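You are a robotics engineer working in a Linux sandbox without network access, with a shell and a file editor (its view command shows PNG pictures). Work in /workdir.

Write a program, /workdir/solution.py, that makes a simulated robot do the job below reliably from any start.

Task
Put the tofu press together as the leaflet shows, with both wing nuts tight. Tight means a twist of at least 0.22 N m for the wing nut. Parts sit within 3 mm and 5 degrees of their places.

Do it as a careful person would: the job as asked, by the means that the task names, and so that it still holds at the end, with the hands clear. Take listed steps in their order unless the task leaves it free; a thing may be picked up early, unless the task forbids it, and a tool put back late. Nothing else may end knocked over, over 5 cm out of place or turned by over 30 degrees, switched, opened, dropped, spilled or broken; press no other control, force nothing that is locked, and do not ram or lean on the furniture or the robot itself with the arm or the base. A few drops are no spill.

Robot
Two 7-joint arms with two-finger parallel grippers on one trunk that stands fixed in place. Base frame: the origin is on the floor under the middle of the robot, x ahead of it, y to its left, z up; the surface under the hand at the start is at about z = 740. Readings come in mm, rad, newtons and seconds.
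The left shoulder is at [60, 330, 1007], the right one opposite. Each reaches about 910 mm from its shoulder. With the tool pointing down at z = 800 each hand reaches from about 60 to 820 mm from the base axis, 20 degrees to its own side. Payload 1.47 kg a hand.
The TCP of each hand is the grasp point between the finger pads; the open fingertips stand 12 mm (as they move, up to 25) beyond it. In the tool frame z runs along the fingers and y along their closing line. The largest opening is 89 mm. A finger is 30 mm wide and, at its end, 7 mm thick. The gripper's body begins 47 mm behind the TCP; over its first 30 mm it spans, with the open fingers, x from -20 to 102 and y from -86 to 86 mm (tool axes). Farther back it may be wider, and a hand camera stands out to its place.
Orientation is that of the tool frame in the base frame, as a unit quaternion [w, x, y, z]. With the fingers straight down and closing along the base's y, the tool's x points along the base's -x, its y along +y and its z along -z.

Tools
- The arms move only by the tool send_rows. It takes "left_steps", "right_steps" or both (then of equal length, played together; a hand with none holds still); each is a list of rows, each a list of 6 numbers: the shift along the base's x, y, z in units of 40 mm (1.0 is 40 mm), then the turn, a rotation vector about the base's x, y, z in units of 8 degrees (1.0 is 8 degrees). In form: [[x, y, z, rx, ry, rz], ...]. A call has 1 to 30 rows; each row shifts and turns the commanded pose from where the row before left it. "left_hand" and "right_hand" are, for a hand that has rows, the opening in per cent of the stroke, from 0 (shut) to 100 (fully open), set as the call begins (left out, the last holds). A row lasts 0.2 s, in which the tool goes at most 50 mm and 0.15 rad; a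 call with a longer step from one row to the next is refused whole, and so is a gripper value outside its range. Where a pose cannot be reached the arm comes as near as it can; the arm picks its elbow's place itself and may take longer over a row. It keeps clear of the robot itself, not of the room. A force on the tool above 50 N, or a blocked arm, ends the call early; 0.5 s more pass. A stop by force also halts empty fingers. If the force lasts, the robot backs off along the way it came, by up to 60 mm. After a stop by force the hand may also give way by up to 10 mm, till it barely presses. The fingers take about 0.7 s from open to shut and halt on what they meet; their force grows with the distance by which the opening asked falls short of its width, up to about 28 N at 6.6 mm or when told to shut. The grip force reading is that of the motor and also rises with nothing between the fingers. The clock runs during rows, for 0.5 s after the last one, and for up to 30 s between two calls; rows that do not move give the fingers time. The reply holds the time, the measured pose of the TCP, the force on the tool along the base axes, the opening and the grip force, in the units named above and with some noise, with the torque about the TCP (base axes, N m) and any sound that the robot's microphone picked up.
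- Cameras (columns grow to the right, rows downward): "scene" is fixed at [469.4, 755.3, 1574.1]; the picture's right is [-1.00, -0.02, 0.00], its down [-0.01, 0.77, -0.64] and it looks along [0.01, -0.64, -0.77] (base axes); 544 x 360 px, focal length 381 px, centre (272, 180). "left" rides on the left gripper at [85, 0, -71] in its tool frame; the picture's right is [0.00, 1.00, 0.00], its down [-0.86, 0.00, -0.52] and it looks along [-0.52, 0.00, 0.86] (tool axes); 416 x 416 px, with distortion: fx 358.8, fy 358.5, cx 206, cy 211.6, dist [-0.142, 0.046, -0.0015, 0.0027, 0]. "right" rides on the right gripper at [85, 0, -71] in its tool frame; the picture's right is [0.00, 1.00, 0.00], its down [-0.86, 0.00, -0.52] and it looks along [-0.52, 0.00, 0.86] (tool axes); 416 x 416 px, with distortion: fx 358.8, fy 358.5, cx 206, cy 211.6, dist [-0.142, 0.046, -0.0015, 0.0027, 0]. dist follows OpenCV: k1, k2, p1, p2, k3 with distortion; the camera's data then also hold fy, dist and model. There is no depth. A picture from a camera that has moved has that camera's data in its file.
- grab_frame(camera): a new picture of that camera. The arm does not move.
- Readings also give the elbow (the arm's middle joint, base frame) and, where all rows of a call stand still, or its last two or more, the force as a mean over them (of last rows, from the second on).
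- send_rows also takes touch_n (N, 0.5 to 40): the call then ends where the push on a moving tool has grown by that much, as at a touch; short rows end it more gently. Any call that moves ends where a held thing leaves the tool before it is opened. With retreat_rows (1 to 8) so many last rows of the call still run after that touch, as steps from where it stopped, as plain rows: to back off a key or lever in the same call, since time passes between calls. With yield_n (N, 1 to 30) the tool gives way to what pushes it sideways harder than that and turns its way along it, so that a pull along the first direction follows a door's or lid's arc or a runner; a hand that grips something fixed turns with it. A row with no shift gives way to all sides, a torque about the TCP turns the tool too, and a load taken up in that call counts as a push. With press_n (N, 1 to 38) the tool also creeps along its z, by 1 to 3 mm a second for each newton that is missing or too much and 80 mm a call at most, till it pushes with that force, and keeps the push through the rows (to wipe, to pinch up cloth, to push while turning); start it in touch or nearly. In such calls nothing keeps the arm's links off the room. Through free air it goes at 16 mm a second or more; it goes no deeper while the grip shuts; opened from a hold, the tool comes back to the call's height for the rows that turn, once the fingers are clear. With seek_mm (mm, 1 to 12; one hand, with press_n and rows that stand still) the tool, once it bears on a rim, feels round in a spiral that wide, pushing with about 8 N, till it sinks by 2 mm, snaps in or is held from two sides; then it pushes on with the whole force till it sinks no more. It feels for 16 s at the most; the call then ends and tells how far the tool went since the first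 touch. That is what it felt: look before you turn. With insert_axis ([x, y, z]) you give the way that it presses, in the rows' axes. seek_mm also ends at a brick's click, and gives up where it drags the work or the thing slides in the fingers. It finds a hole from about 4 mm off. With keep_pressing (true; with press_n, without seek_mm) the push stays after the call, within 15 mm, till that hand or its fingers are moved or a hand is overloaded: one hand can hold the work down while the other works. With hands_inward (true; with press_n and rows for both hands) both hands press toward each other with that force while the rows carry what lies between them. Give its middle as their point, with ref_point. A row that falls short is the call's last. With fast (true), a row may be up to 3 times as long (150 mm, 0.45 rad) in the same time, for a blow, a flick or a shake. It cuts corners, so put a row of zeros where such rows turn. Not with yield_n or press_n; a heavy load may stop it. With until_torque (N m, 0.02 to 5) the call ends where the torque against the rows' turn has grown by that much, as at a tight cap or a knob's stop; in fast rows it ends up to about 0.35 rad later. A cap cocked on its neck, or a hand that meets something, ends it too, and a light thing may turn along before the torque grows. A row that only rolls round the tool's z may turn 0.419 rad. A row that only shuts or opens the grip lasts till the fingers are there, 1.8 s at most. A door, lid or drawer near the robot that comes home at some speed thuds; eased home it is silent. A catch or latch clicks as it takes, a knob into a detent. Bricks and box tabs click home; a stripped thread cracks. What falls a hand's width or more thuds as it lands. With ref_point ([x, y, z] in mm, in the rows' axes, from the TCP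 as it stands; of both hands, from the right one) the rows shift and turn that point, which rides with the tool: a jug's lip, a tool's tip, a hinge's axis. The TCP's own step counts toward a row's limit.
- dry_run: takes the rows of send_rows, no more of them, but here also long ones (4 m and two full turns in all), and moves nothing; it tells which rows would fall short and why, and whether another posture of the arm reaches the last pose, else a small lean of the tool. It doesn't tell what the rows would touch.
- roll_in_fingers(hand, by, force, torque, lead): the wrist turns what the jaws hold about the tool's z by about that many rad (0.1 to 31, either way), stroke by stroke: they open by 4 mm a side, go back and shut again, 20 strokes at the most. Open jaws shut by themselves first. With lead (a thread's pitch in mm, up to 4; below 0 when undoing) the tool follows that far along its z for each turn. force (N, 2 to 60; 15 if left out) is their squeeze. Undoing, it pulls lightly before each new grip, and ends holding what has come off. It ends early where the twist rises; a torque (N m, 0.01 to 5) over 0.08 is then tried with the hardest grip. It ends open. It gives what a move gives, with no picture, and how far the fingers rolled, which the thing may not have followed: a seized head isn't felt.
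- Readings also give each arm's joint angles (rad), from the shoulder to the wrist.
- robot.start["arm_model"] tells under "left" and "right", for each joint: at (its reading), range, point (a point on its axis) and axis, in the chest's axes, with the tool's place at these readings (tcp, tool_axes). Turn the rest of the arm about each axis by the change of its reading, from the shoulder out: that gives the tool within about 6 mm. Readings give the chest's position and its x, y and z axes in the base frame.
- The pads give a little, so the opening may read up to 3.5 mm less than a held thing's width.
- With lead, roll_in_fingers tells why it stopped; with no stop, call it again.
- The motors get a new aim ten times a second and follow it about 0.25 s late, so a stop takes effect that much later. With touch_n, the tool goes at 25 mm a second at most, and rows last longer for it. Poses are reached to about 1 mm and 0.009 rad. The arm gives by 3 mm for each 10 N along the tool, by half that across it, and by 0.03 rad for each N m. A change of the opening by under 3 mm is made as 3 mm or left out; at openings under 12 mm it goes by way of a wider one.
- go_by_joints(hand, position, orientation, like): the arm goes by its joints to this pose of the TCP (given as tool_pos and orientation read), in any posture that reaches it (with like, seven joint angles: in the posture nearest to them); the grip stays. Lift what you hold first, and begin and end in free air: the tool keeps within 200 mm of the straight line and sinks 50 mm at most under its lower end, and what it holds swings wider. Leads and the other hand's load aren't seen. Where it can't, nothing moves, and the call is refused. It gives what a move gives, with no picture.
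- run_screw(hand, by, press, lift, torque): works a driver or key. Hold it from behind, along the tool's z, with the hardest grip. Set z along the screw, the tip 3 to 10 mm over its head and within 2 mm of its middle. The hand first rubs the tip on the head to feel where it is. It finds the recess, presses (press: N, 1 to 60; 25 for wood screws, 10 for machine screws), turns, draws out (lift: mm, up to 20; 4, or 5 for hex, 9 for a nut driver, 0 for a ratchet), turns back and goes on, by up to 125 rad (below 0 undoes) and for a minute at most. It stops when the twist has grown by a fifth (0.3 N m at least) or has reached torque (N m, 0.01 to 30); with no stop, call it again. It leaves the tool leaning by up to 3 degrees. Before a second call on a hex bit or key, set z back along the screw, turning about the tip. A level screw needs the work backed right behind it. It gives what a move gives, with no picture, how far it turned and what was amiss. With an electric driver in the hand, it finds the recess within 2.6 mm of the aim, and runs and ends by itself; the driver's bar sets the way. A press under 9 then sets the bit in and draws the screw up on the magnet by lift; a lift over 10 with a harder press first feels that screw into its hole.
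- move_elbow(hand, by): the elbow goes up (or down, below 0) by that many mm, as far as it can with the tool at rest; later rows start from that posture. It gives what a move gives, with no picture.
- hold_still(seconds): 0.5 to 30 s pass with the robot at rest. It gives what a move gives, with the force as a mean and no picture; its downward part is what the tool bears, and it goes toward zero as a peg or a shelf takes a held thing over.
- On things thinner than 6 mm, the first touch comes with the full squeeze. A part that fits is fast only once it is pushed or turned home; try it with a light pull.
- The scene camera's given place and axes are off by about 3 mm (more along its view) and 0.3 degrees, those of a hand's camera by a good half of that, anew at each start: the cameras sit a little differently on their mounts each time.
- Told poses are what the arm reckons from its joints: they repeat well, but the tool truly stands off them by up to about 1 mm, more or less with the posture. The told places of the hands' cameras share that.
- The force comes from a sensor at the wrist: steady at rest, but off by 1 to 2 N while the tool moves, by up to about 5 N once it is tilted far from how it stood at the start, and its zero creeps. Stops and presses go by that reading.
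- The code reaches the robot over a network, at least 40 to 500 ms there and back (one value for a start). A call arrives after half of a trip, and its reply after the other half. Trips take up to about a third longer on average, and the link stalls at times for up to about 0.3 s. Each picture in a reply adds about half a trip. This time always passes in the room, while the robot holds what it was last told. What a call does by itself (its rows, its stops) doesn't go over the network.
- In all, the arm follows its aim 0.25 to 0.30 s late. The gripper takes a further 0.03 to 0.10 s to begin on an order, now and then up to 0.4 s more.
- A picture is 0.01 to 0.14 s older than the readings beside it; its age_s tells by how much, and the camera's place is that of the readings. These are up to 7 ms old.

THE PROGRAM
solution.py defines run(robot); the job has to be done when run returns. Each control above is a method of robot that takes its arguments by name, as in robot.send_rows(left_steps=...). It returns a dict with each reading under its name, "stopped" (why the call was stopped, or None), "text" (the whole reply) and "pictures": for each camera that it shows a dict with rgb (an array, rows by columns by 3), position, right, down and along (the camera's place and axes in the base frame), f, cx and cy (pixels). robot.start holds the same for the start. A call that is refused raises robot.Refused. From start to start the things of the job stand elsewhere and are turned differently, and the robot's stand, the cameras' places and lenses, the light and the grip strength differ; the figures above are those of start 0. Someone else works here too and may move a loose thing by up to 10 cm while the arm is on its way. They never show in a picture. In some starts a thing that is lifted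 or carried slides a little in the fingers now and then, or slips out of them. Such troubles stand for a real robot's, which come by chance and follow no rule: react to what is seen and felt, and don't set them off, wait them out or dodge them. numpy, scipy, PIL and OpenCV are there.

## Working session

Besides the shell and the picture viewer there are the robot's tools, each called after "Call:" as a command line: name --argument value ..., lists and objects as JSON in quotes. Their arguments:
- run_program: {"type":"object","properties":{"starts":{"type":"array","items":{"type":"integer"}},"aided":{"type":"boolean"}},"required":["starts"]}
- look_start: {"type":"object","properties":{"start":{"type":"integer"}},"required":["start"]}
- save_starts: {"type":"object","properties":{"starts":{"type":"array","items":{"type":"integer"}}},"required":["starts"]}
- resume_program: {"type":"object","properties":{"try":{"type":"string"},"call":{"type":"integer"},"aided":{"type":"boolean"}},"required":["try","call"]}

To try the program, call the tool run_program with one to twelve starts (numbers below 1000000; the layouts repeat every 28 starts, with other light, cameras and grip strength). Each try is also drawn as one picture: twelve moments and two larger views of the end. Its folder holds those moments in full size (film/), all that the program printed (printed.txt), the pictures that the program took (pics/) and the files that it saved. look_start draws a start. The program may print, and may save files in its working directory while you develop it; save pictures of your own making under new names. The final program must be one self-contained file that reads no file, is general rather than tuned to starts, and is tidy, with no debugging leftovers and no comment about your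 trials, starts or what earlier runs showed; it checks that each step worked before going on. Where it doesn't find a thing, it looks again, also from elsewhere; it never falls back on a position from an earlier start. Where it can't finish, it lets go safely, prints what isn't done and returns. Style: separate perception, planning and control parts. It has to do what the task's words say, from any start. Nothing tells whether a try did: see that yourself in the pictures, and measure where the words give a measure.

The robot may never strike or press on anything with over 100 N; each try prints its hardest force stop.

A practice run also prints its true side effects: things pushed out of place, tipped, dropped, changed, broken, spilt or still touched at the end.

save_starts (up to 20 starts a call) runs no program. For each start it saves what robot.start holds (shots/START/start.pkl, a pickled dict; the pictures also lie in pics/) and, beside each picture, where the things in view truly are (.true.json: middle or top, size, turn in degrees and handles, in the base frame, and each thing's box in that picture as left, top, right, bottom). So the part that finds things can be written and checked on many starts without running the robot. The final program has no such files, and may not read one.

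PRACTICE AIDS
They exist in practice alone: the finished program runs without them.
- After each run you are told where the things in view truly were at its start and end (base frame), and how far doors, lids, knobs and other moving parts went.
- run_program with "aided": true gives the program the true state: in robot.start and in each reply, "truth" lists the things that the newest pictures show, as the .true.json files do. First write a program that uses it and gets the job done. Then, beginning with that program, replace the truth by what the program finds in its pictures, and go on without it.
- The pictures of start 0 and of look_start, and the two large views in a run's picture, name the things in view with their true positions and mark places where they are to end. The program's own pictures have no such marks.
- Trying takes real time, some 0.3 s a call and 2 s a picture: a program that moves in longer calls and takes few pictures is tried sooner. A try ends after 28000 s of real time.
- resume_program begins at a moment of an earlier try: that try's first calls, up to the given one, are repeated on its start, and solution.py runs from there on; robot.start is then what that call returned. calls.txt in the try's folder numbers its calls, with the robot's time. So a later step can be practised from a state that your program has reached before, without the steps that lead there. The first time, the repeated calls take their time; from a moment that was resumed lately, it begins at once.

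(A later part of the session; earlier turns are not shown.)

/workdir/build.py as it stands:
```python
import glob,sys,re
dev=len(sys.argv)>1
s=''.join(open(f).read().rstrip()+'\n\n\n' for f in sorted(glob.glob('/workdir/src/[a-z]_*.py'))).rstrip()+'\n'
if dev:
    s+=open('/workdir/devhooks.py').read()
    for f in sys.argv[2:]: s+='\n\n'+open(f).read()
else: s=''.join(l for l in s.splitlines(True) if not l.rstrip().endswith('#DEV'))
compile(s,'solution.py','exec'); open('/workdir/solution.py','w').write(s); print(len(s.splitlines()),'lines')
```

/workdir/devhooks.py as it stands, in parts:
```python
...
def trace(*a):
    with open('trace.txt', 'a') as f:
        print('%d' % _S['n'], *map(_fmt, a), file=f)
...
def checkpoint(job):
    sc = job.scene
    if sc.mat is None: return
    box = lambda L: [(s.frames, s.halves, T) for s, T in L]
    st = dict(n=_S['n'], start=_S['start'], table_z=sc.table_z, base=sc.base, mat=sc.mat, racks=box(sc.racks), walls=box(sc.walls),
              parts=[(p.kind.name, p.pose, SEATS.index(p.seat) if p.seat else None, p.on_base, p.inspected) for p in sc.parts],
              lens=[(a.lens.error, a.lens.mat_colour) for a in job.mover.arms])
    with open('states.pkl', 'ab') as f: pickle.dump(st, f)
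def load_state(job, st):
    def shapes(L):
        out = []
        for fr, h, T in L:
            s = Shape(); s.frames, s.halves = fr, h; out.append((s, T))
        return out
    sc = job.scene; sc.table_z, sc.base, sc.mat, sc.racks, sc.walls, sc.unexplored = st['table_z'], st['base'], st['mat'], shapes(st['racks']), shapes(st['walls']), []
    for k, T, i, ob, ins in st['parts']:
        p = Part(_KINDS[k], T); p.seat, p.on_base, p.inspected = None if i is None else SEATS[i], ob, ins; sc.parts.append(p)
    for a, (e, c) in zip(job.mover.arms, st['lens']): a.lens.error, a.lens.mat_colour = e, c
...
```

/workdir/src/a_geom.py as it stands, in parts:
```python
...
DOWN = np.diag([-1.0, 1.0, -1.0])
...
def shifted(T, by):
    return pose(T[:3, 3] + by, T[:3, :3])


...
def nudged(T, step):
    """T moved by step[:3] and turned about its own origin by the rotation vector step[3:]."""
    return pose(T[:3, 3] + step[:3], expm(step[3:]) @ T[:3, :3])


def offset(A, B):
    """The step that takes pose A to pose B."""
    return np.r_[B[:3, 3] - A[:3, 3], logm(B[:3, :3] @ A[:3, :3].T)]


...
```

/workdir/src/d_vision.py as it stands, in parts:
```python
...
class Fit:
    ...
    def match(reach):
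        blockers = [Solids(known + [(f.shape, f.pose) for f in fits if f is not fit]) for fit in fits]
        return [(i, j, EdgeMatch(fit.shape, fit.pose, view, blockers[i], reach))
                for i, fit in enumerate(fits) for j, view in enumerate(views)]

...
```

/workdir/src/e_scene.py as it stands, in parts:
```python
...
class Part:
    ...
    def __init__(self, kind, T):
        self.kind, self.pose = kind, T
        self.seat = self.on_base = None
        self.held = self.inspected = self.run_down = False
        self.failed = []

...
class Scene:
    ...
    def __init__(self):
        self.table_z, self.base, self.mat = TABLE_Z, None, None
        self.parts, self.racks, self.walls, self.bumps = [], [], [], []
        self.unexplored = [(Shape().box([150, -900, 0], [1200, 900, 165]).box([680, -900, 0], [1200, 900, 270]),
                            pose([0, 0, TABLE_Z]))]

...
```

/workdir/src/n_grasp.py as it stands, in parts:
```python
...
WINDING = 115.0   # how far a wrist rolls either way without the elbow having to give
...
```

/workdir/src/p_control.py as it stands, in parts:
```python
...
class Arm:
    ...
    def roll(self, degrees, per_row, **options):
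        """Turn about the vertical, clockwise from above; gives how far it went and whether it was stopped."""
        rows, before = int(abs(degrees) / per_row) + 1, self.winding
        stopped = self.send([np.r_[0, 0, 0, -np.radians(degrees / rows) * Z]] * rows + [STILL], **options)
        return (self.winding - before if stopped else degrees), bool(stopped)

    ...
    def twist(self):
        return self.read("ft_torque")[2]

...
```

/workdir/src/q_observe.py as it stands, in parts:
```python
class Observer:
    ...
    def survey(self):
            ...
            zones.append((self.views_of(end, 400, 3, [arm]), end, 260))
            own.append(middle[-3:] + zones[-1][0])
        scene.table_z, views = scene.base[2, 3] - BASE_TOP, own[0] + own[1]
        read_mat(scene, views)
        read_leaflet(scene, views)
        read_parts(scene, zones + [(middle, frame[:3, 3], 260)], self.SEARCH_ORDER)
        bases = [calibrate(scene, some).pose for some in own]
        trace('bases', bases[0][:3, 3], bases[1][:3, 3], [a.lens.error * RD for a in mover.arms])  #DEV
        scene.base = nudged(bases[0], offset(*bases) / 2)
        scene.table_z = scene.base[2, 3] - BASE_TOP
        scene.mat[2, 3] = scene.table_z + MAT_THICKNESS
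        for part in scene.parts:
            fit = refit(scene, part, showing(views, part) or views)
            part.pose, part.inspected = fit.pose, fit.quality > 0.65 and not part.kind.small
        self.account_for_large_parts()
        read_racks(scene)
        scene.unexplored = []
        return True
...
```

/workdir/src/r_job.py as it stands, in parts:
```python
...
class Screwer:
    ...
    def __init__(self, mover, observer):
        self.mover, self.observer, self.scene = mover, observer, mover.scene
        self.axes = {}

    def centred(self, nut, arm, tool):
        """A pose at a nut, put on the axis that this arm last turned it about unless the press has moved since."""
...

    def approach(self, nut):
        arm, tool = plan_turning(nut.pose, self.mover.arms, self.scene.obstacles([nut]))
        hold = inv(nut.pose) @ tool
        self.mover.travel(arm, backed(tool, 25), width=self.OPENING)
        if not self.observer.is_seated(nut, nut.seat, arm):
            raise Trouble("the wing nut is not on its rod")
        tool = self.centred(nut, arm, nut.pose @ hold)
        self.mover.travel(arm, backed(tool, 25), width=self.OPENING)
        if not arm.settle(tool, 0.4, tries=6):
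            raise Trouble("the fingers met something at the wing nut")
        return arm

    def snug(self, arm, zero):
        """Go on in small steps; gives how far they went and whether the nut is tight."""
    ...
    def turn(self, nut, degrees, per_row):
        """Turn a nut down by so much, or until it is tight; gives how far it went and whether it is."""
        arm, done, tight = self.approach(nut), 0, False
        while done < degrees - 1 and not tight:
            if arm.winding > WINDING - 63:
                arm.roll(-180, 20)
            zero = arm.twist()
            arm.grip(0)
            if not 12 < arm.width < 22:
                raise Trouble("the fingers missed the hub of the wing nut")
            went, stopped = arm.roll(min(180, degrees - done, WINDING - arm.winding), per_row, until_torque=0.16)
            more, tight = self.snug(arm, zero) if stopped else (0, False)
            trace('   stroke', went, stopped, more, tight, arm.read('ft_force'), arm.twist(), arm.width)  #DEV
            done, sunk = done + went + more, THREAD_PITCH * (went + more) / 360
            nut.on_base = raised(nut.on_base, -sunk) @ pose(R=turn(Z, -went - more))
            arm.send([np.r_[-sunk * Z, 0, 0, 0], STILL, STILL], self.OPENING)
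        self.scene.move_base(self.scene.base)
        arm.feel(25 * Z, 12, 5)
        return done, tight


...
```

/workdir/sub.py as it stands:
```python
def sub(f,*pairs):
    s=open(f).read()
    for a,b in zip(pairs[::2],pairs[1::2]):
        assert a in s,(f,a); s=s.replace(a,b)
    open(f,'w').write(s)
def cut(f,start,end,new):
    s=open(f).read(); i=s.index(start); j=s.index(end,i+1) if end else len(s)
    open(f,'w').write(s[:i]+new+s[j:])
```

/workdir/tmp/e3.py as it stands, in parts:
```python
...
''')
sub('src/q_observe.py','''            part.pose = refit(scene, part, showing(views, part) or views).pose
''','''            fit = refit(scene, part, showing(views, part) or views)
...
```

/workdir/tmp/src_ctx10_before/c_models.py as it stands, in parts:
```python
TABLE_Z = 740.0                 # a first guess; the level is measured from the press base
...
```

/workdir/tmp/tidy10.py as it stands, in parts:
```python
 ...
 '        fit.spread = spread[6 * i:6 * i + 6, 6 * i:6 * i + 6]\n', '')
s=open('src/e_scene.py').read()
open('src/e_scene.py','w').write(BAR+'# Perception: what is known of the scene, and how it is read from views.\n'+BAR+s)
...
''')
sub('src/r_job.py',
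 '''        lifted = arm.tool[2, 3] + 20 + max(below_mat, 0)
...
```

View /workdir/runs/038_start134/film.png

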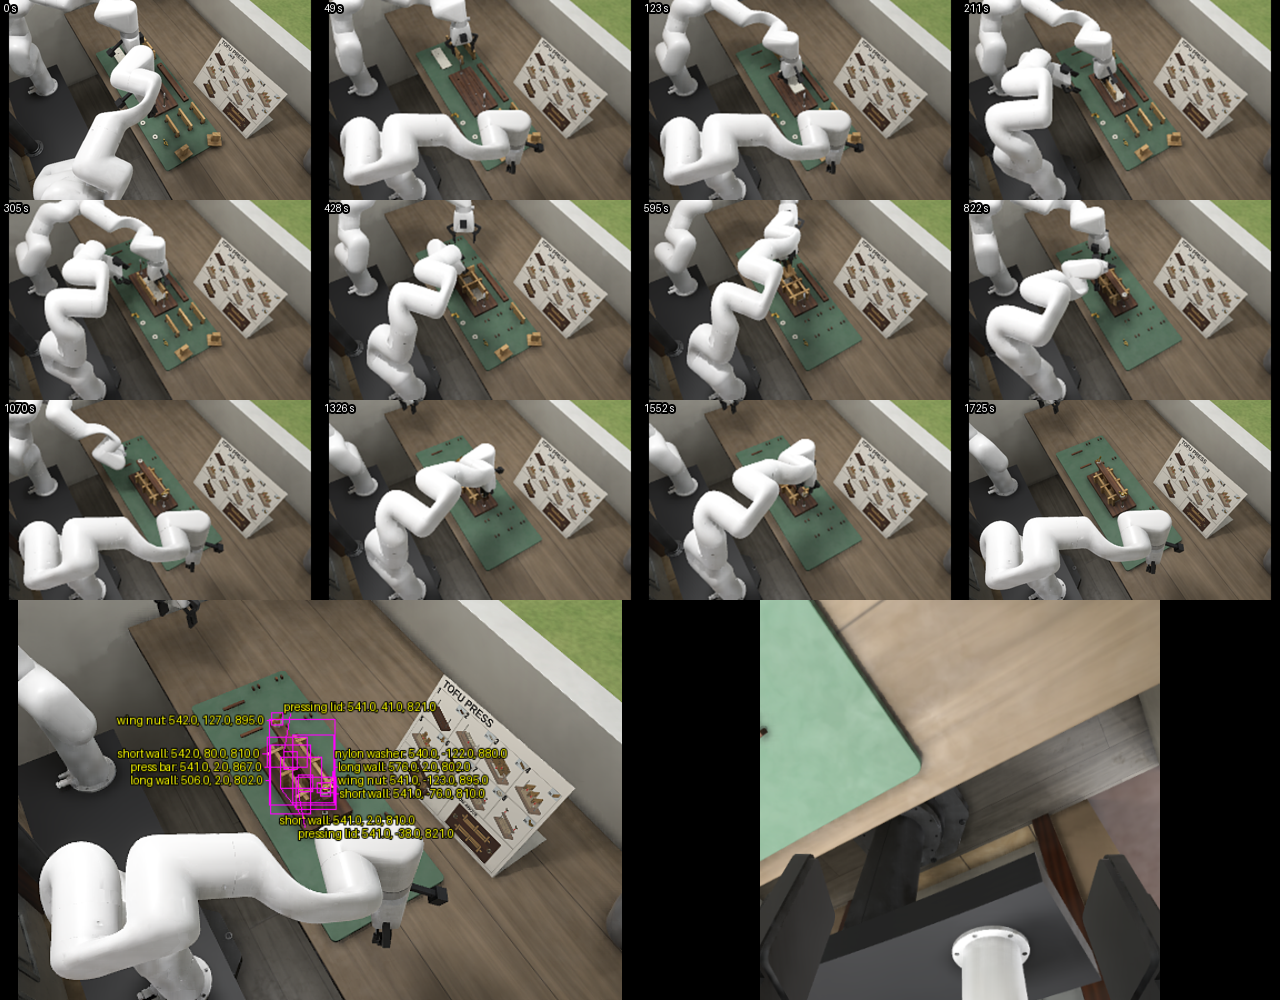

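```bash
cd /workdir && cp -r src tmp/src_ctx10_b && python - <<'EOF'
from sub import sub,cut
cut('src/r_job.py','''        self.axes = {}

    def centred''','''    def approach''','''
    def centred(self, nut, tool):
        """A pose at a nut, moved a little toward where its rod first stood, lest the grips walk the press away."""
        away = ((self.scene.first_base - self.scene.base) @ nut.on_base)[:3, 3] * [1, 1, 0]
        return shifted(tool, away / max(1, np.linalg.norm(away)))

''')
sub('src/r_job.py',
'tool = self.centred(nut, arm, nut.pose @ hold)','tool = self.centred(nut, nut.pose @ hold)',
'''            went, stopped = arm.roll(min(180, degrees - done, WINDING - arm.winding), per_row, until_torque=0.16)
            more, tight = self.snug(arm, zero) if stopped else (0, False)
''','''            stroke = min(180, degrees - done, WINDING - arm.winding)
            went, stopped = (0, True) if nut.bears else arm.roll(stroke, per_row, until_torque=0.16)
            more, tight = self.snug(arm, zero) if stopped else (0, False)
            nut.bears = stopped and arm.twist() - zero > 0.07
''')
sub('src/e_scene.py','self.held = self.inspected = self.run_down = False','self.held = self.inspected = self.run_down = self.bears = False',
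'self.table_z, self.base, self.mat = TABLE_Z, None, None','self.table_z, self.base, self.first_base, self.mat = TABLE_Z, None, None, None')
sub('src/q_observe.py','        scene.base = nudged(bases[0], offset(*bases) / 2)\n','        scene.base = scene.first_base = nudged(bases[0], offset(*bases) / 2)\n')
sub('devhooks.py',"base=sc.base, mat=sc.mat,","base=sc.base, first=sc.first_base, mat=sc.mat,","    for k, T, i, ob, ins in st['parts']:\n","    sc.first_base = st.get('first', st['base'])\n    for k, T, i, ob, ins in st['parts']:\n")
EOF
sed -n '/^class Screwer/,/^# =====/p' src/r_job.py; python build.py dev
```

```text
class Screwer:
    """Turns a nut with the pads on its hub and along its wings, half a turn at a stroke."""

    TIGHT, OPENING = 0.33, 54   # N m, with room to spare over the 0.22 asked for; mm

    def __init__(self, mover, observer):
        self.mover, self.observer, self.scene = mover, observer, mover.scene

    def centred(self, nut, tool):
        """A pose at a nut, moved a little toward where its rod first stood, lest the grips walk the press away."""
        away = ((self.scene.first_base - self.scene.base) @ nut.on_base)[:3, 3] * [1, 1, 0]
        return shifted(tool, away / max(1, np.linalg.norm(away)))

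    def approach(self, nut):
        arm, tool = plan_turning(nut.pose, self.mover.arms, self.scene.obstacles([nut]))
        hold = inv(nut.pose) @ tool
        self.mover.travel(arm, backed(tool, 25), width=self.OPENING)
        if not self.observer.is_seated(nut, nut.seat, arm):
            raise Trouble("the wing nut is not on its rod")
        tool = self.centred(nut, nut.pose @ hold)
        self.mover.travel(arm, backed(tool, 25), width=self.OPENING)
        if not arm.settle(tool, 0.4, tries=6):
            raise Trouble("the fingers met something at the wing nut")
        return arm

    def snug(self, arm, zero):
        """Go on in small steps; gives how far they went and whether the nut is tight."""
        for steps in range(1, 16):
            arm.roll(2, 3)
            trace('      twist', arm.twist() - zero)  #DEV
            if arm.twist() - zero > self.TIGHT:
                return 2 * steps, True
        return 2 * steps, False

    def turn(self, nut, degrees, per_row):
        """Turn a nut down by so much, or until it is tight; gives how far it went and whether it is."""
        arm, done, tight = self.approach(nut), 0, False
        while done < degrees - 1 and not tight:
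            if arm.winding > WINDING - 63:
                arm.roll(-180, 20)
            zero = arm.twist()
            arm.grip(0)
            if not 12 < arm.width < 22:
                raise Trouble("the fingers missed the hub of the wing nut")
            stroke = min(180, degrees - done, WINDING - arm.winding)
            went, stopped = (0, True) if nut.bears else arm.roll(stroke, per_row, until_torque=0.16)
            more, tight = self.snug(arm, zero) if stopped else (0, False)
            nut.bears = stopped and arm.twist() - zero > 0.07
            trace('   stroke', went, stopped, more, tight, arm.read('ft_force'), arm.twist(), arm.width)  #DEV
            done, sunk = done + went + more, THREAD_PITCH * (went + more) / 360
            nut.on_base = raised(nut.on_base, -sunk) @ pose(R=turn(Z, -went - more))
            arm.send([np.r_[-sunk * Z, 0, 0, 0], STILL, STILL], self.OPENING)
        self.scene.move_base(self.scene.base)
        arm.feel(25 * Z, 12, 5)
        return done, tight


# ======================================================================================
2752 lines
```

Call:
run_program --starts '[124,112,162]'

```text
start 124: the program ran to its end; ended at 1692 s after 796 calls; force stops 0; side effects: none; picture: runs/039_start124/film.png
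truly, at the start (base frame, mm): drain plate middle [505.0, 395.0, 765.0], turned -90.0 degrees; long wall middle [595.0, 395.0, 788.0], turned -90.0 degrees; long wall middle [675.0, 395.0, 788.0], turned -90.0 degrees; short wall middle [525.0, -145.0, 780.0], turned -90.0 degrees; short wall middle [600.0, -145.0, 780.0], turned -90.0 degrees; short wall middle [675.0, -145.0, 780.0], turned -90.0 degrees; pressing lid middle [396.0, -30.0, 791.0], turned -144.0 degrees; pressing lid middle [405.0, -134.0, 791.0], turned 0.0 degrees; press bar middle [675.0, 100.0, 763.0], turned -90.0 degrees; nylon washer middle [422.0, 282.0, 758.0], turned -8.0 degrees; nylon washer middle [391.0, 89.0, 758.0], turned -36.0 degrees; wing nut middle [439.0, 59.0, 762.0], turned 110.0 degrees; wing nut middle [455.0, -200.0, 765.0], turned -90.0 degrees; press base middle [550.0, 100.0, 823.0], turned -90.0 degrees; tofu press board middle [550.0, 100.0, 753.0], turned -90.0 degrees; tofu press leaflet middle [891.0, -173.0, 873.0], turned -71.0 degrees
truly, at the end (base frame, mm): drain plate middle [550.0, 100.0, 780.0], turned -90.0 degrees; long wall middle [515.0, 101.0, 802.0], turned 90.0 degrees; long wall middle [585.0, 101.0, 802.0], turned 90.0 degrees; short wall middle [550.0, 101.0, 810.0], turned 0.0 degrees; short wall middle [550.0, 23.0, 810.0], turned 180.0 degrees; short wall middle [551.0, 179.0, 810.0], turned 180.0 degrees; pressing lid middle [551.0, 140.0, 821.0], turned 90.0 degrees; pressing lid middle [550.0, 62.0, 821.0], turned 90.0 degrees; press bar middle [550.0, 101.0, 867.0], turned -90.0 degrees; nylon washer middle [551.0, 225.0, 880.0], turned 45.0 degrees; nylon washer middle [550.0, -25.0, 880.0], turned 92.0 degrees; wing nut middle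 [550.0, -24.0, 895.0], turned -102.0 degrees; wing nut middle [550.0, 226.0, 895.0], turned 91.0 degrees
Trying again: the wing nut has slipped out.
Trying again: the fingers met something short of the wing nut.
Trying again: the wing nut has slipped out.
The press is together and tight.

start 112: the program ran to its end; ended at 1908 s after 954 calls; force stops 0; side effects: none; picture: runs/039_start112/film.png
truly, at the start (base frame, mm): drain plate middle [505.0, 395.0, 765.0], turned -90.0 degrees; long wall middle [595.0, 395.0, 788.0], turned -90.0 degrees; long wall middle [675.0, 395.0, 788.0], turned -90.0 degrees; short wall middle [525.0, -145.0, 780.0], turned -90.0 degrees; short wall middle [600.0, -145.0, 780.0], turned -90.0 degrees; short wall middle [675.0, -145.0, 780.0], turned -90.0 degrees; pressing lid middle [368.0, -202.0, 785.0], turned 95.0 degrees; pressing lid middle [512.0, -343.0, 786.0], turned 153.0 degrees; press bar middle [675.0, 100.0, 763.0], turned -90.0 degrees; nylon washer middle [635.0, 375.0, 758.0], turned 38.0 degrees; nylon washer middle [409.0, 1.0, 758.0], turned 132.0 degrees; wing nut middle [455.0, -200.0, 765.0], turned -90.0 degrees; press base middle [550.0, 100.0, 823.0], turned -90.0 degrees; tofu press board middle [550.0, 100.0, 753.0], turned -90.0 degrees
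truly, at the end (base frame, mm): long wall middle [514.0, 100.0, 802.0], turned 90.0 degrees; long wall middle [584.0, 101.0, 802.0], turned 90.0 degrees; short wall middle [549.0, 100.0, 810.0], turned 0.0 degrees; short wall middle [549.0, 22.0, 810.0], turned -180.0 degrees; short wall middle [549.0, 179.0, 810.0], turned -180.0 degrees; pressing lid middle [548.0, 140.0, 821.0], turned 90.0 degrees; pressing lid middle [549.0, 61.0, 821.0], turned -90.0 degrees; press bar middle [549.0, 100.0, 867.0], turned -90.0 degrees; nylon washer middle [548.0, -24.0, 881.0], turned 27.0 degrees; nylon washer middle [549.0, 225.0, 879.0], turned 156.0 degrees; wing nut middle [548.0, 226.0, 894.0], turned -86.0 degrees; wing nut middle [549.0, -24.0, 896.0], turned 13.0 degrees
Trying again: the wing nut has slipped out.
Trying again: the wing nut has slipped out.
Trying again: the wing nut is not where it was.
The press is together and tight.

start 162: the program ran to its end; ended at 1686 s after 745 calls; force stops 0; side effects: none; picture: runs/039_start162/film.png
truly, at the start (base frame, mm): drain plate middle [505.0, 295.0, 765.0], turned -90.0 degrees; long wall middle [595.0, 295.0, 788.0], turned -90.0 degrees; long wall middle [675.0, 295.0, 788.0], turned -90.0 degrees; short wall middle [525.0, -245.0, 780.0], turned -90.0 degrees; short wall middle [600.0, -245.0, 780.0], turned -90.0 degrees; short wall middle [675.0, -245.0, 780.0], turned -90.0 degrees; pressing lid middle [502.0, -386.0, 791.0], turned -174.0 degrees; pressing lid middle [666.0, -404.0, 791.0], turned -32.0 degrees; press bar middle [675.0, 0.0, 763.0], turned -90.0 degrees; nylon washer middle [428.0, -245.0, 758.0], turned -90.0 degrees; nylon washer middle [413.0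, -147.0, 758.0], turned 118.0 degrees; wing nut middle [399.0, -89.0, 762.0], turned -40.0 degrees; wing nut middle [455.0, -300.0, 765.0], turned -90.0 degrees; press base middle [550.0, 0.0, 823.0], turned -90.0 degrees; tofu press board middle [550.0, 0.0, 753.0], turned -90.0 degrees
truly, at the end (base frame, mm): drain plate middle [550.0, -1.0, 780.0], turned 90.0 degrees; long wall middle [515.0, 0.0, 802.0], turned 90.0 degrees; long wall middle [585.0, 0.0, 802.0], turned 90.0 degrees; short wall middle [550.0, 0.0, 810.0], turned 0.0 degrees; short wall middle [551.0, 78.0, 810.0], turned 180.0 degrees; short wall middle [550.0, -78.0, 810.0], turned 180.0 degrees; pressing lid middle [550.0, -39.0, 821.0], turned -90.0 degrees; pressing lid middle [551.0, 39.0, 821.0], turned 90.0 degrees; press bar middle [550.0, 0.0, 867.0], turned 89.0 degrees; nylon washer middle [551.0, 124.0, 879.0], turned 36.0 degrees; nylon washer middle [548.0, -125.0, 881.0], turned 44.0 degrees; wing nut middle [550.0, 124.0, 894.0], turned 69.0 degrees; wing nut middle [549.0, -126.0, 896.0], turned 50.0 degrees
The press is together and tight.
```

```bash
cd /workdir; python - <<'EOF'
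import glob,re,collections
tot=collections.Counter(); sl=collections.Counter()
for f in sorted(glob.glob('runs/0[23][0-9]_*/trace.txt')):
    if f[5:8] in('020','021','022','023','030','031','032'): continue
    cur=None; row=[]
    for l in open(f):
        m=re.match(r'(\d+) (.*) (SEAT|DOWN) (left|right).* w ([\d.]+) .*firm (\w+)',l)
        if m: cur=(m[2],m[3],m[5] if m[6]=='True' and m[2]=='wing nut' else ('rough' if m[6]=='False' else '')); g=None
        if 'gripped' in l and cur: tot[cur]+=1; g=int(l.split()[0])
        if 'slipped out' in l:
            sl[cur]+=1; row.append('%s/%s/%s+%d'%(cur[0].split()[-1],cur[1],cur[2],int(l.split()[0])-(g or 0)))
    print(f[5:17],row)
for k in tot: print(k,sl[k],tot[k])
EOF
```

```text
024_start117 []
025_start114 []
025_start139 []
026_start116 []
026_start121 []
026_start122 []
027_start113 ['washer/SEAT/+3', 'nut/SEAT/15.5+3', 'nut/SEAT/15.5+2', 'nut/DOWN/rough+2', 'nut/DOWN/rough+1']
027_start119 []
027_start132 []
029_start133 []
029_start136 ['wall/SEAT/+2']
029_start160 ['bar/SEAT/+2', 'nut/SEAT/15.5+3', 'nut/SEAT/15.5+2', 'nut/DOWN/rough+2', 'nut/DOWN/rough+2']
033_start118 []
033_start125 ['nut/DOWN/rough+1']
033_start188 []
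034_start128 ['nut/DOWN/rough+1']
034_start137 []
034_start138 []
035_start129 ['nut/DOWN/rough+2', 'nut/SEAT/15.5+4']
035_start135 []
035_start156 []
036_start123 []
036_start148 ['wall/SEAT/+2']
036_start159 ['bar/SEAT/+2', 'nut/SEAT/15.5+3', 'nut/SEAT/15.5+2']
037_start115 ['nut/SEAT/15.5+2']
037_start127 ['nut/SEAT/15.5+2']
037_start151 ['washer/DOWN/+2']
038_start126 []
038_start130 ['plate/SEAT/+2', 'wall/SEAT/+2', 'lid/SEAT/+2', 'nut/DOWN/41+3']
038_start134 []
039_start112 ['nut/SEAT/15.5+2', 'nut/SEAT/15.5+3']
039_start124 ['nut/SEAT/15.5+2', 'nut/DOWN/22+2']
039_start162 []
('drain plate', 'SEAT', '') 1 34
('long wall', 'SEAT', '') 2 69
('short wall', 'SEAT', '') 1 101
('pressing lid', 'SEAT', '') 1 68
('press bar', 'SEAT', '') 2 35
('nylon washer', 'SEAT', '') 1 67
('wing nut', 'SEAT', '15.5') 12 76
('wing nut', 'DOWN', '41') 1 48
('wing nut', 'DOWN', 'rough') 7 19
('press bar', 'DOWN', '') 0 1
('nylon washer', 'DOWN', '') 1 4
('wing nut', 'DOWN', '22') 1 3
('wing nut', 'DOWN', '42') 0 8
('wing nut', 'DOWN', '15.5') 0 2
```

```bash
cd /workdir && for r in 124 112 162; do echo == $r; grep "TROUBLE\|wing nut SEAT\|wing nut DOWN\|SOUND\|stroke.* True\|gripped\|end wing\|left the tool" runs/039_start$r/trace.txt | awk '/wing nut (SEAT|DOWN)/{f=1} f' | sed 's/  */ /g' | cut -c1-170; done
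```

```text
== 124
374 wing nut SEAT right cost 6.1 [454.4 -199.5 765.2] tilt 0.05 lean 0.05 0.02 w 15.5 skew 0 firm True to [550.8 -24.3 895.4] 0.02
382 gripped 16.0 15.5 (0.20 0.10 0.50)
383 STOP stopped in row 7 (right hand): the held thing left the tool; the commanded pose is now the measured one
384 TROUBLE the wing nut has slipped out
399 wing nut SEAT left cost 7.2 [454.9 -199.5 765.2] tilt 0.03 lean 0.03 0.02 w 15.5 skew 0 firm True to [550.7 225.7 895.3] 0.02
406 gripped 16.0 15.5 (0.70 0.00 0.10)
474 wing nut DOWN left cost 76.3 [439.6 57.6 762.4] tilt 89.4 lean 1.1 15.8 w 22 skew 0 firm True to [474.7 -109.3 763.7] 85.0
479 TROUBLE the fingers met something short of the wing nut
492 wing nut DOWN right cost 76.5 [440.4 57.7 761.9] tilt 88.8 lean 1.2 15.8 w 22 skew 0 firm True to [474.7 -109.3 763.7] 85.0
501 gripped 21.7 22 (-0.40 -0.30 0.00)
503 STOP stopped in row 4 (right hand): the held thing left the tool; the commanded pose is now the measured one
503 TROUBLE the wing nut has slipped out
523 wing nut DOWN right cost 80.2 [439.6 69.7 761.8] tilt 89.8 lean 20.0 36.2 w 14.0 skew 0 firm False to [474.7 -109.3 762.1] 85.0
529 gripped 10.6 14.0 (0.10 0.20 0.70)
550 wing nut DOWN left cost 56.5 [470.4 -107.3 761.8] tilt 90.6 lean 1.6 60.6 w 41 skew 0 firm True to [474.7 -109.3 767.4] 30.0
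566 gripped 41.0 41 (-0.50 0.70 5.1)
585 wing nut SEAT right cost 8.1 [468.9 -111.1 765.1] tilt 0.04 lean 0.04 0.10 w 15.5 skew 0 firm True to [550.6 -24.6 895.8] 0.10
591 gripped 16.0 15.5 (-0.80 -0.30 0.20)
709 stroke 18.9 True 22 True (-0.70 -0.30 -0.20) 0.34 15.2
733 stroke 17.3 True 30 False (0.30 -0.10 -0.20) 0.13 15.2
750 stroke 0 True 30 False (0.70 -0.10 -0.60) 0.23 14.8
766 stroke 0 True 26 True (0.60 -0.30 -0.10) 0.37 15.2
781 stroke 0 True 14 True (-0.50 0.00 0.00) 0.52 15.6
793 end wing nut 0.66 761 [-0.1 0.2 -0.0 -0.4 -0.5 1.3]
793 end wing nut 0.69 597 [-0.1 0.2 -0.3 0.2 0.2 -11.6]
== 112
381 wing nut SEAT right cost 5.8 [453.5 -200.0 764.6] tilt 0.02 lean 0.02 0.01 w 15.5 skew 0 firm True to [550.4 -23.6 894.0] 0.01
387 gripped 16.0 15.5 (0.40 0.30 -0.50)
445 wing nut DOWN right cost 72.4 [414.9 85.3 761.9] tilt 89.6 lean 1.6 59.6 w 41 skew 0 firm True to [473.8 400.9 766.7] 30.0
459 gripped 41.2 41 (0.10 0.20 2.3)
482 wing nut SEAT left cost 5.4 [473.7 395.2 764.3] tilt 0.08 lean 0.08 0.08 w 15.5 skew 0 firm True to [547.8 225.3 894.8] 0.08
487 gripped 16.0 15.5 (-0.60 -1.0 0.10)
489 STOP stopped in row 4 (left hand): the held thing left the tool; the commanded pose is now the measured one
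489 TROUBLE the wing nut has slipped out
505 wing nut DOWN left cost 51.1 [492.6 381.5 761.0] tilt 89.6 lean 1.6 59.6 w 41 skew 0 firm True to [488.8 400.9 766.7] 30.0
519 gripped 41.2 41 (-2.2 -1.0 7.0)
542 wing nut SEAT left cost 7.5 [483.0 399.9 764.3] tilt 0.09 lean 0.09 0.08 w 15.5 skew 0 firm True to [547.8 225.3 894.8] 0.08
548 gripped 16.0 15.5 (0.00 -0.70 0.10)
551 STOP stopped in row 4 (left hand): the held thing left the tool; the commanded pose is now the measured one
551 TROUBLE the wing nut has slipped out
567 wing nut DOWN left cost 75.1 [531.4 314.9 760.4] tilt 119.6 lean 5.0 39.6 w 41 skew 0 firm True to [608.8 400.9 761.3] 85.0
581 gripped 42.0 41 (-0.30 -0.80 0.20)
601 wing nut DOWN left cost 58.6 [611.0 406.9 760.2] tilt 117.6 lean 0.02 32.6 w 41 skew 0 firm True to [608.8 400.9 761.3] 85.0
614 gripped 42.0 41 (-1.5 -0.90 4.3)
634 wing nut DOWN left cost 56.7 [609.0 403.4 761.0] tilt 90.9 lean 1.6 60.9 w 41 skew 0 firm True to [608.8 400.9 766.7] 30.0
649 gripped 41.2 41 (1.0 0.20 3.8)
668 wing nut SEAT left cost 12.2 [604.1 398.9 764.4] tilt 0.06 lean 0.06 0.08 w 15.5 skew 0 firm True to [547.8 225.3 894.8] 0.08
678 TROUBLE the wing nut is not where it was
687 wing nut SEAT left cost 6.8 [668.7 380.4 764.4] tilt 0.03 lean 0.03 0.08 w 15.5 skew 0 firm True to [547.8 225.3 894.8] 0.08
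692 gripped 16.0 15.5 (-0.40 -0.70 0.50)
822 stroke 100.8 True 30 False (-0.90 -1.5 2.9) 0.30 15.3
830 stroke 0 True 10 True (-0.80 -0.60 0.40) 0.47 15.5
859 stroke 14.2 True 30 False (-0.40 -0.70 -0.20) 0.10 15.3
876 stroke 0 True 30 False (-0.10 -0.60 -0.30) 0.16 15.3
893 stroke 0 True 30 False (-0.70 -0.80 -0.40) 0.21 15.3
910 stroke 0 True 30 False (0.10 -0.60 -0.50) 0.25 15.3
924 stroke 0 True 24 True (0.10 -0.50 -0.50) 0.34 15.3
941 stroke 0 True 14 True (-0.90 -1.5 0.20) 0.42 15.3
951 end wing nut 0.74 783 [0.0 -0.1 0.7 -0.6 0.1 -77.4]
951 end wing nut 0.63 577 [0.2 -0.1 -0.4 0.2 0.3 3.4]
== 162
379 wing nut SEAT right cost 5.6 [454.5 -299.5 764.4] tilt 0.10 lean 0.10 0.06 w 15.5 skew 0 firm True to [550.4 -125.9 894.7] 0.06
385 gripped 16.1 15.5 (0.00 0.20 0.60)
448 wing nut DOWN left cost 80.1 [400.4 -89.9 761.3] tilt 89.5 lean 1.6 59.5 w 41 skew 0 firm True to [475.6 299.2 766.7] 30.0
462 gripped 41.1 41 (0.20 -0.40 0.70)
483 wing nut SEAT left cost 7.5 [474.3 292.4 764.5] tilt 0.04 lean 0.04 0.08 w 15.5 skew 0 firm True to [548.7 126.0 894.2] 0.08
489 gripped 16.1 15.5 (-0.40 -0.40 -0.60)
605 stroke 156.9 True 30 False (-0.30 -0.90 0.10) 0.29 15.6
629 stroke 14.3 True 30 False (-0.40 -0.80 0.20) 0.10 15.1
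646 stroke 0 True 30 False (-0.50 -0.40 0.30) 0.06 15.1
664 stroke 9.0 True 30 False (-0.10 -0.50 -0.30) 0.17 15.1
682 stroke 0 True 30 False (-0.60 -0.80 0.10) 0.19 15.1
699 stroke 0 True 30 False (-1.0 -0.20 -3.1) 0.26 15.1
713 stroke 0 True 24 True (-1.6 -1.0 1.0) 0.35 15.1
728 stroke 0 True 14 True (-2.6 -1.9 1.1) 0.61 15.1
742 end wing nut 0.76 708 [-0.2 -0.1 0.6 -0.6 0.1 -39.4]
742 end wing nut 0.69 400 [0.0 0.0 -0.4 -0.2 0.1 -20.6]
```

```bash
cd /workdir && python build.py && cp solution.py tmp/final_v1.py; awk 'length>120' solution.py | wc -l; grep -n "DEV\|trace(\|sketch(\|open(\|pickle\|RESUMED\|inject\|checkpoint\|restore(\|record(" solution.py; grep -n "#" solution.py | grep -v "=====" | cut -c1-170; python -c "import solution; print('imports', solution.run)"
```

```text
2633 lines
0
274:        R = max((T[:3, :3] @ S for S in self.symmetry), key=lambda R: np.trace(R.T @ like[:3, :3]))
18:# Geometry.  Poses are 4x4 matrices; lengths are mm; angles are degrees unless named rad.
104:# Models of the kit and of the hand.  A part's x is its long side, its z is up as assembled.
240:TABLE_Z = 740.0                 # a first guess; the level is measured from the press base
244:ROD_X, ROD_TOP = 125.0, 117.0   # from the middle of the base's top face
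419:# Perception: pictures, material colours, fitting shapes to edges, searching for parts.
421:# Colours of the materials against the mat's: log(R/G), log(G/B), log(G); middles and spreads.
804:# Perception: what is known of the scene, and how it is read from views.
1099:# Planning: postures, viewpoints, routes and grasps.
1389:SELF_RIGHTING = {NUT: 30, WASHER: 45, BAR: 40, LID: 18, PLATE: 20}   # the lean from which a part falls into place
1391:WINDING = 115.0   # how far a wrist rolls either way without the elbow having to give
1392:MEETING = np.array([450.0, 0.0, 920.0])   # about where both hands reach well
1393:BY_THE_HUB = pose((fingertip(15.5) - 6) * Z, turn(Z, -8) @ DOWN)   # the tool in the frame of a nut that it turns
1771:# Control: the two arms, and the looking and handling that is done with them.
1775:SAG = 12.0   # room left under a large part that is carried, in mm
2468:    TIGHT, OPENING = 0.33, 54   # N m, with room to spare over the 0.22 asked for; mm
2521:# The job.
imports <function run at 0x7fe08d50bec0>
```

Call:
run_program --starts '[1000,1014,1021]'

```text
start 1000: the program ran to its end; ended at 1629 s after 766 calls; force stops 0; side effects: none; picture: runs/040_start1000/film.png
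truly, at the start (base frame, mm): drain plate middle [605.0, 295.0, 765.0], turned -90.0 degrees; long wall middle [695.0, 295.0, 788.0], turned -90.0 degrees; long wall middle [775.0, 295.0, 788.0], turned -90.0 degrees; short wall middle [625.0, -245.0, 780.0], turned -90.0 degrees; short wall middle [700.0, -245.0, 780.0], turned -90.0 degrees; short wall middle [775.0, -245.0, 780.0], turned -90.0 degrees; pressing lid middle [522.0, -389.0, 791.0], turned -85.0 degrees; pressing lid middle [773.0, -405.0, 791.0], turned -45.0 degrees; press bar middle [775.0, 0.0, 763.0], turned -90.0 degrees; nylon washer middle [476.0, 95.0, 744.0], turned -171.0 degrees; nylon washer middle [662.0, -215.0, 758.0], turned -114.0 degrees; wing nut middle [621.0, -347.0, 762.0], turned 117.0 degrees; wing nut middle [555.0, -300.0, 765.0], turned -90.0 degrees; press base middle [650.0, 0.0, 823.0], turned -90.0 degrees; tofu press board middle [650.0, 0.0, 753.0], turned -90.0 degrees
truly, at the end (base frame, mm): drain plate middle [651.0, 0.0, 780.0], turned 90.0 degrees; long wall middle [617.0, 0.0, 802.0], turned 90.0 degrees; long wall middle [687.0, 1.0, 802.0], turned -90.0 degrees; short wall middle [652.0, 0.0, 810.0], turned 0.0 degrees; short wall middle [651.0, 78.0, 810.0], turned -180.0 degrees; short wall middle [652.0, -77.0, 810.0], turned -180.0 degrees; pressing lid middle [652.0, -38.0, 821.0], turned 90.0 degrees; pressing lid middle [652.0, 39.0, 821.0], turned 90.0 degrees; press bar middle [651.0, 0.0, 867.0], turned -90.0 degrees; nylon washer middle [650.0, 124.0, 880.0], turned -166.0 degrees; nylon washer middle [651.0, -125.0, 880.0], turned -84.0 degrees; wing nut middle [650.0, 125.0, 894.0], turned -44.0 degrees; wing nut middle [652.0, -125.0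, 895.0], turned -157.0 degrees
Trying again: the pressing lid has slipped out.
Trying again: the right hand came to rest 54 mm and 0 degrees from its aim.
The press is together and tight.

start 1014: the program ran to its end; ended at 1424 s after 718 calls; force stops 0; side effects: none; picture: runs/040_start1014/film.png
truly, at the start (base frame, mm): drain plate middle [455.0, 345.0, 765.0], turned -90.0 degrees; long wall middle [545.0, 345.0, 788.0], turned -90.0 degrees; long wall middle [625.0, 345.0, 788.0], turned -90.0 degrees; short wall middle [475.0, -195.0, 780.0], turned -90.0 degrees; short wall middle [550.0, -195.0, 780.0], turned -90.0 degrees; short wall middle [625.0, -195.0, 780.0], turned -90.0 degrees; pressing lid middle [363.0, -72.0, 791.0], turned -123.0 degrees; pressing lid middle [627.0, -324.0, 791.0], turned -101.0 degrees; press bar middle [674.0, 173.0, 758.0], turned 85.0 degrees; nylon washer middle [327.0, 91.0, 744.0], turned -138.0 degrees; nylon washer middle [362.0, -297.0, 758.0], turned -73.0 degrees; wing nut middle [443.0, -352.0, 762.0], turned 64.0 degrees; wing nut middle [405.0, -250.0, 765.0], turned -90.0 degrees; press base middle [500.0, 50.0, 823.0], turned -90.0 degrees; tofu press board middle [500.0, 50.0, 753.0], turned -90.0 degrees
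truly, at the end (base frame, mm): drain plate middle [500.0, 50.0, 780.0], turned 90.0 degrees; long wall middle [464.0, 50.0, 802.0], turned 90.0 degrees; long wall middle [534.0, 50.0, 802.0], turned 90.0 degrees; short wall middle [499.0, 50.0, 810.0], turned 0.0 degrees; short wall middle [499.0, -28.0, 810.0], turned -180.0 degrees; short wall middle [499.0, 128.0, 810.0], turned 0.0 degrees; pressing lid middle [500.0, 89.0, 821.0], turned -90.0 degrees; pressing lid middle [500.0, 11.0, 821.0], turned -90.0 degrees; press bar middle [499.0, 50.0, 867.0], turned -90.0 degrees; nylon washer middle [498.0, -75.0, 880.0], turned -104.0 degrees; nylon washer middle [499.0, 175.0, 880.0], turned -36.0 degrees; wing nut middle [499.0, 175.0, 895.0], turned 177.0 degrees; wing nut middle [499.0, -75.0, 895.0], turned -25.0 degrees
The press is together and tight.

start 1021: the program ran to its end; ended at 1696 s after 702 calls; force stops 0; side effects: none; picture: runs/040_start1021/film.png
truly, at the start (base frame, mm): drain plate middle [505.0, 345.0, 765.0], turned -90.0 degrees; long wall middle [595.0, 345.0, 788.0], turned -90.0 degrees; long wall middle [675.0, 345.0, 788.0], turned -90.0 degrees; short wall middle [525.0, -195.0, 780.0], turned -90.0 degrees; short wall middle [600.0, -195.0, 780.0], turned -90.0 degrees; short wall middle [675.0, -195.0, 780.0], turned -90.0 degrees; pressing lid middle [531.0, -302.0, 791.0], turned -95.0 degrees; pressing lid middle [664.0, -354.0, 791.0], turned 119.0 degrees; press bar middle [668.0, 32.0, 763.0], turned -84.0 degrees; nylon washer middle [401.0, -71.0, 758.0], turned -126.0 degrees; nylon washer middle [427.0, 177.0, 758.0], turned -98.0 degrees; wing nut middle [382.0, -145.0, 751.0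], turned 45.0 degrees; wing nut middle [455.0, -250.0, 765.0], turned -90.0 degrees; press base middle [550.0, 50.0, 823.0], turned -90.0 degrees; tofu press board middle [550.0, 50.0, 753.0], turned -90.0 degrees
truly, at the end (base frame, mm): drain plate middle [551.0, 50.0, 780.0], turned 90.0 degrees; long wall middle [516.0, 51.0, 802.0], turned -90.0 degrees; long wall middle [587.0, 50.0, 802.0], turned -90.0 degrees; short wall middle [551.0, 50.0, 810.0], turned 0.0 degrees; short wall middle [552.0, 128.0, 810.0], turned 180.0 degrees; short wall middle [551.0, -27.0, 810.0], turned 180.0 degrees; pressing lid middle [552.0, 11.0, 821.0], turned -90.0 degrees; pressing lid middle [552.0, 90.0, 821.0], turned -90.0 degrees; press bar middle [552.0, 51.0, 867.0], turned -90.0 degrees; nylon washer middle [552.0, -75.0, 880.0], turned -53.0 degrees; nylon washer middle [551.0, 175.0, 880.0], turned -73.0 degrees; wing nut middle [552.0, 175.0, 895.0], turned -16.0 degrees; wing nut middle [551.0, -75.0, 895.0], turned 152.0 degrees
Trying again: the fingers closed to 0 mm on the wing nut.
The press is together and tight.
```

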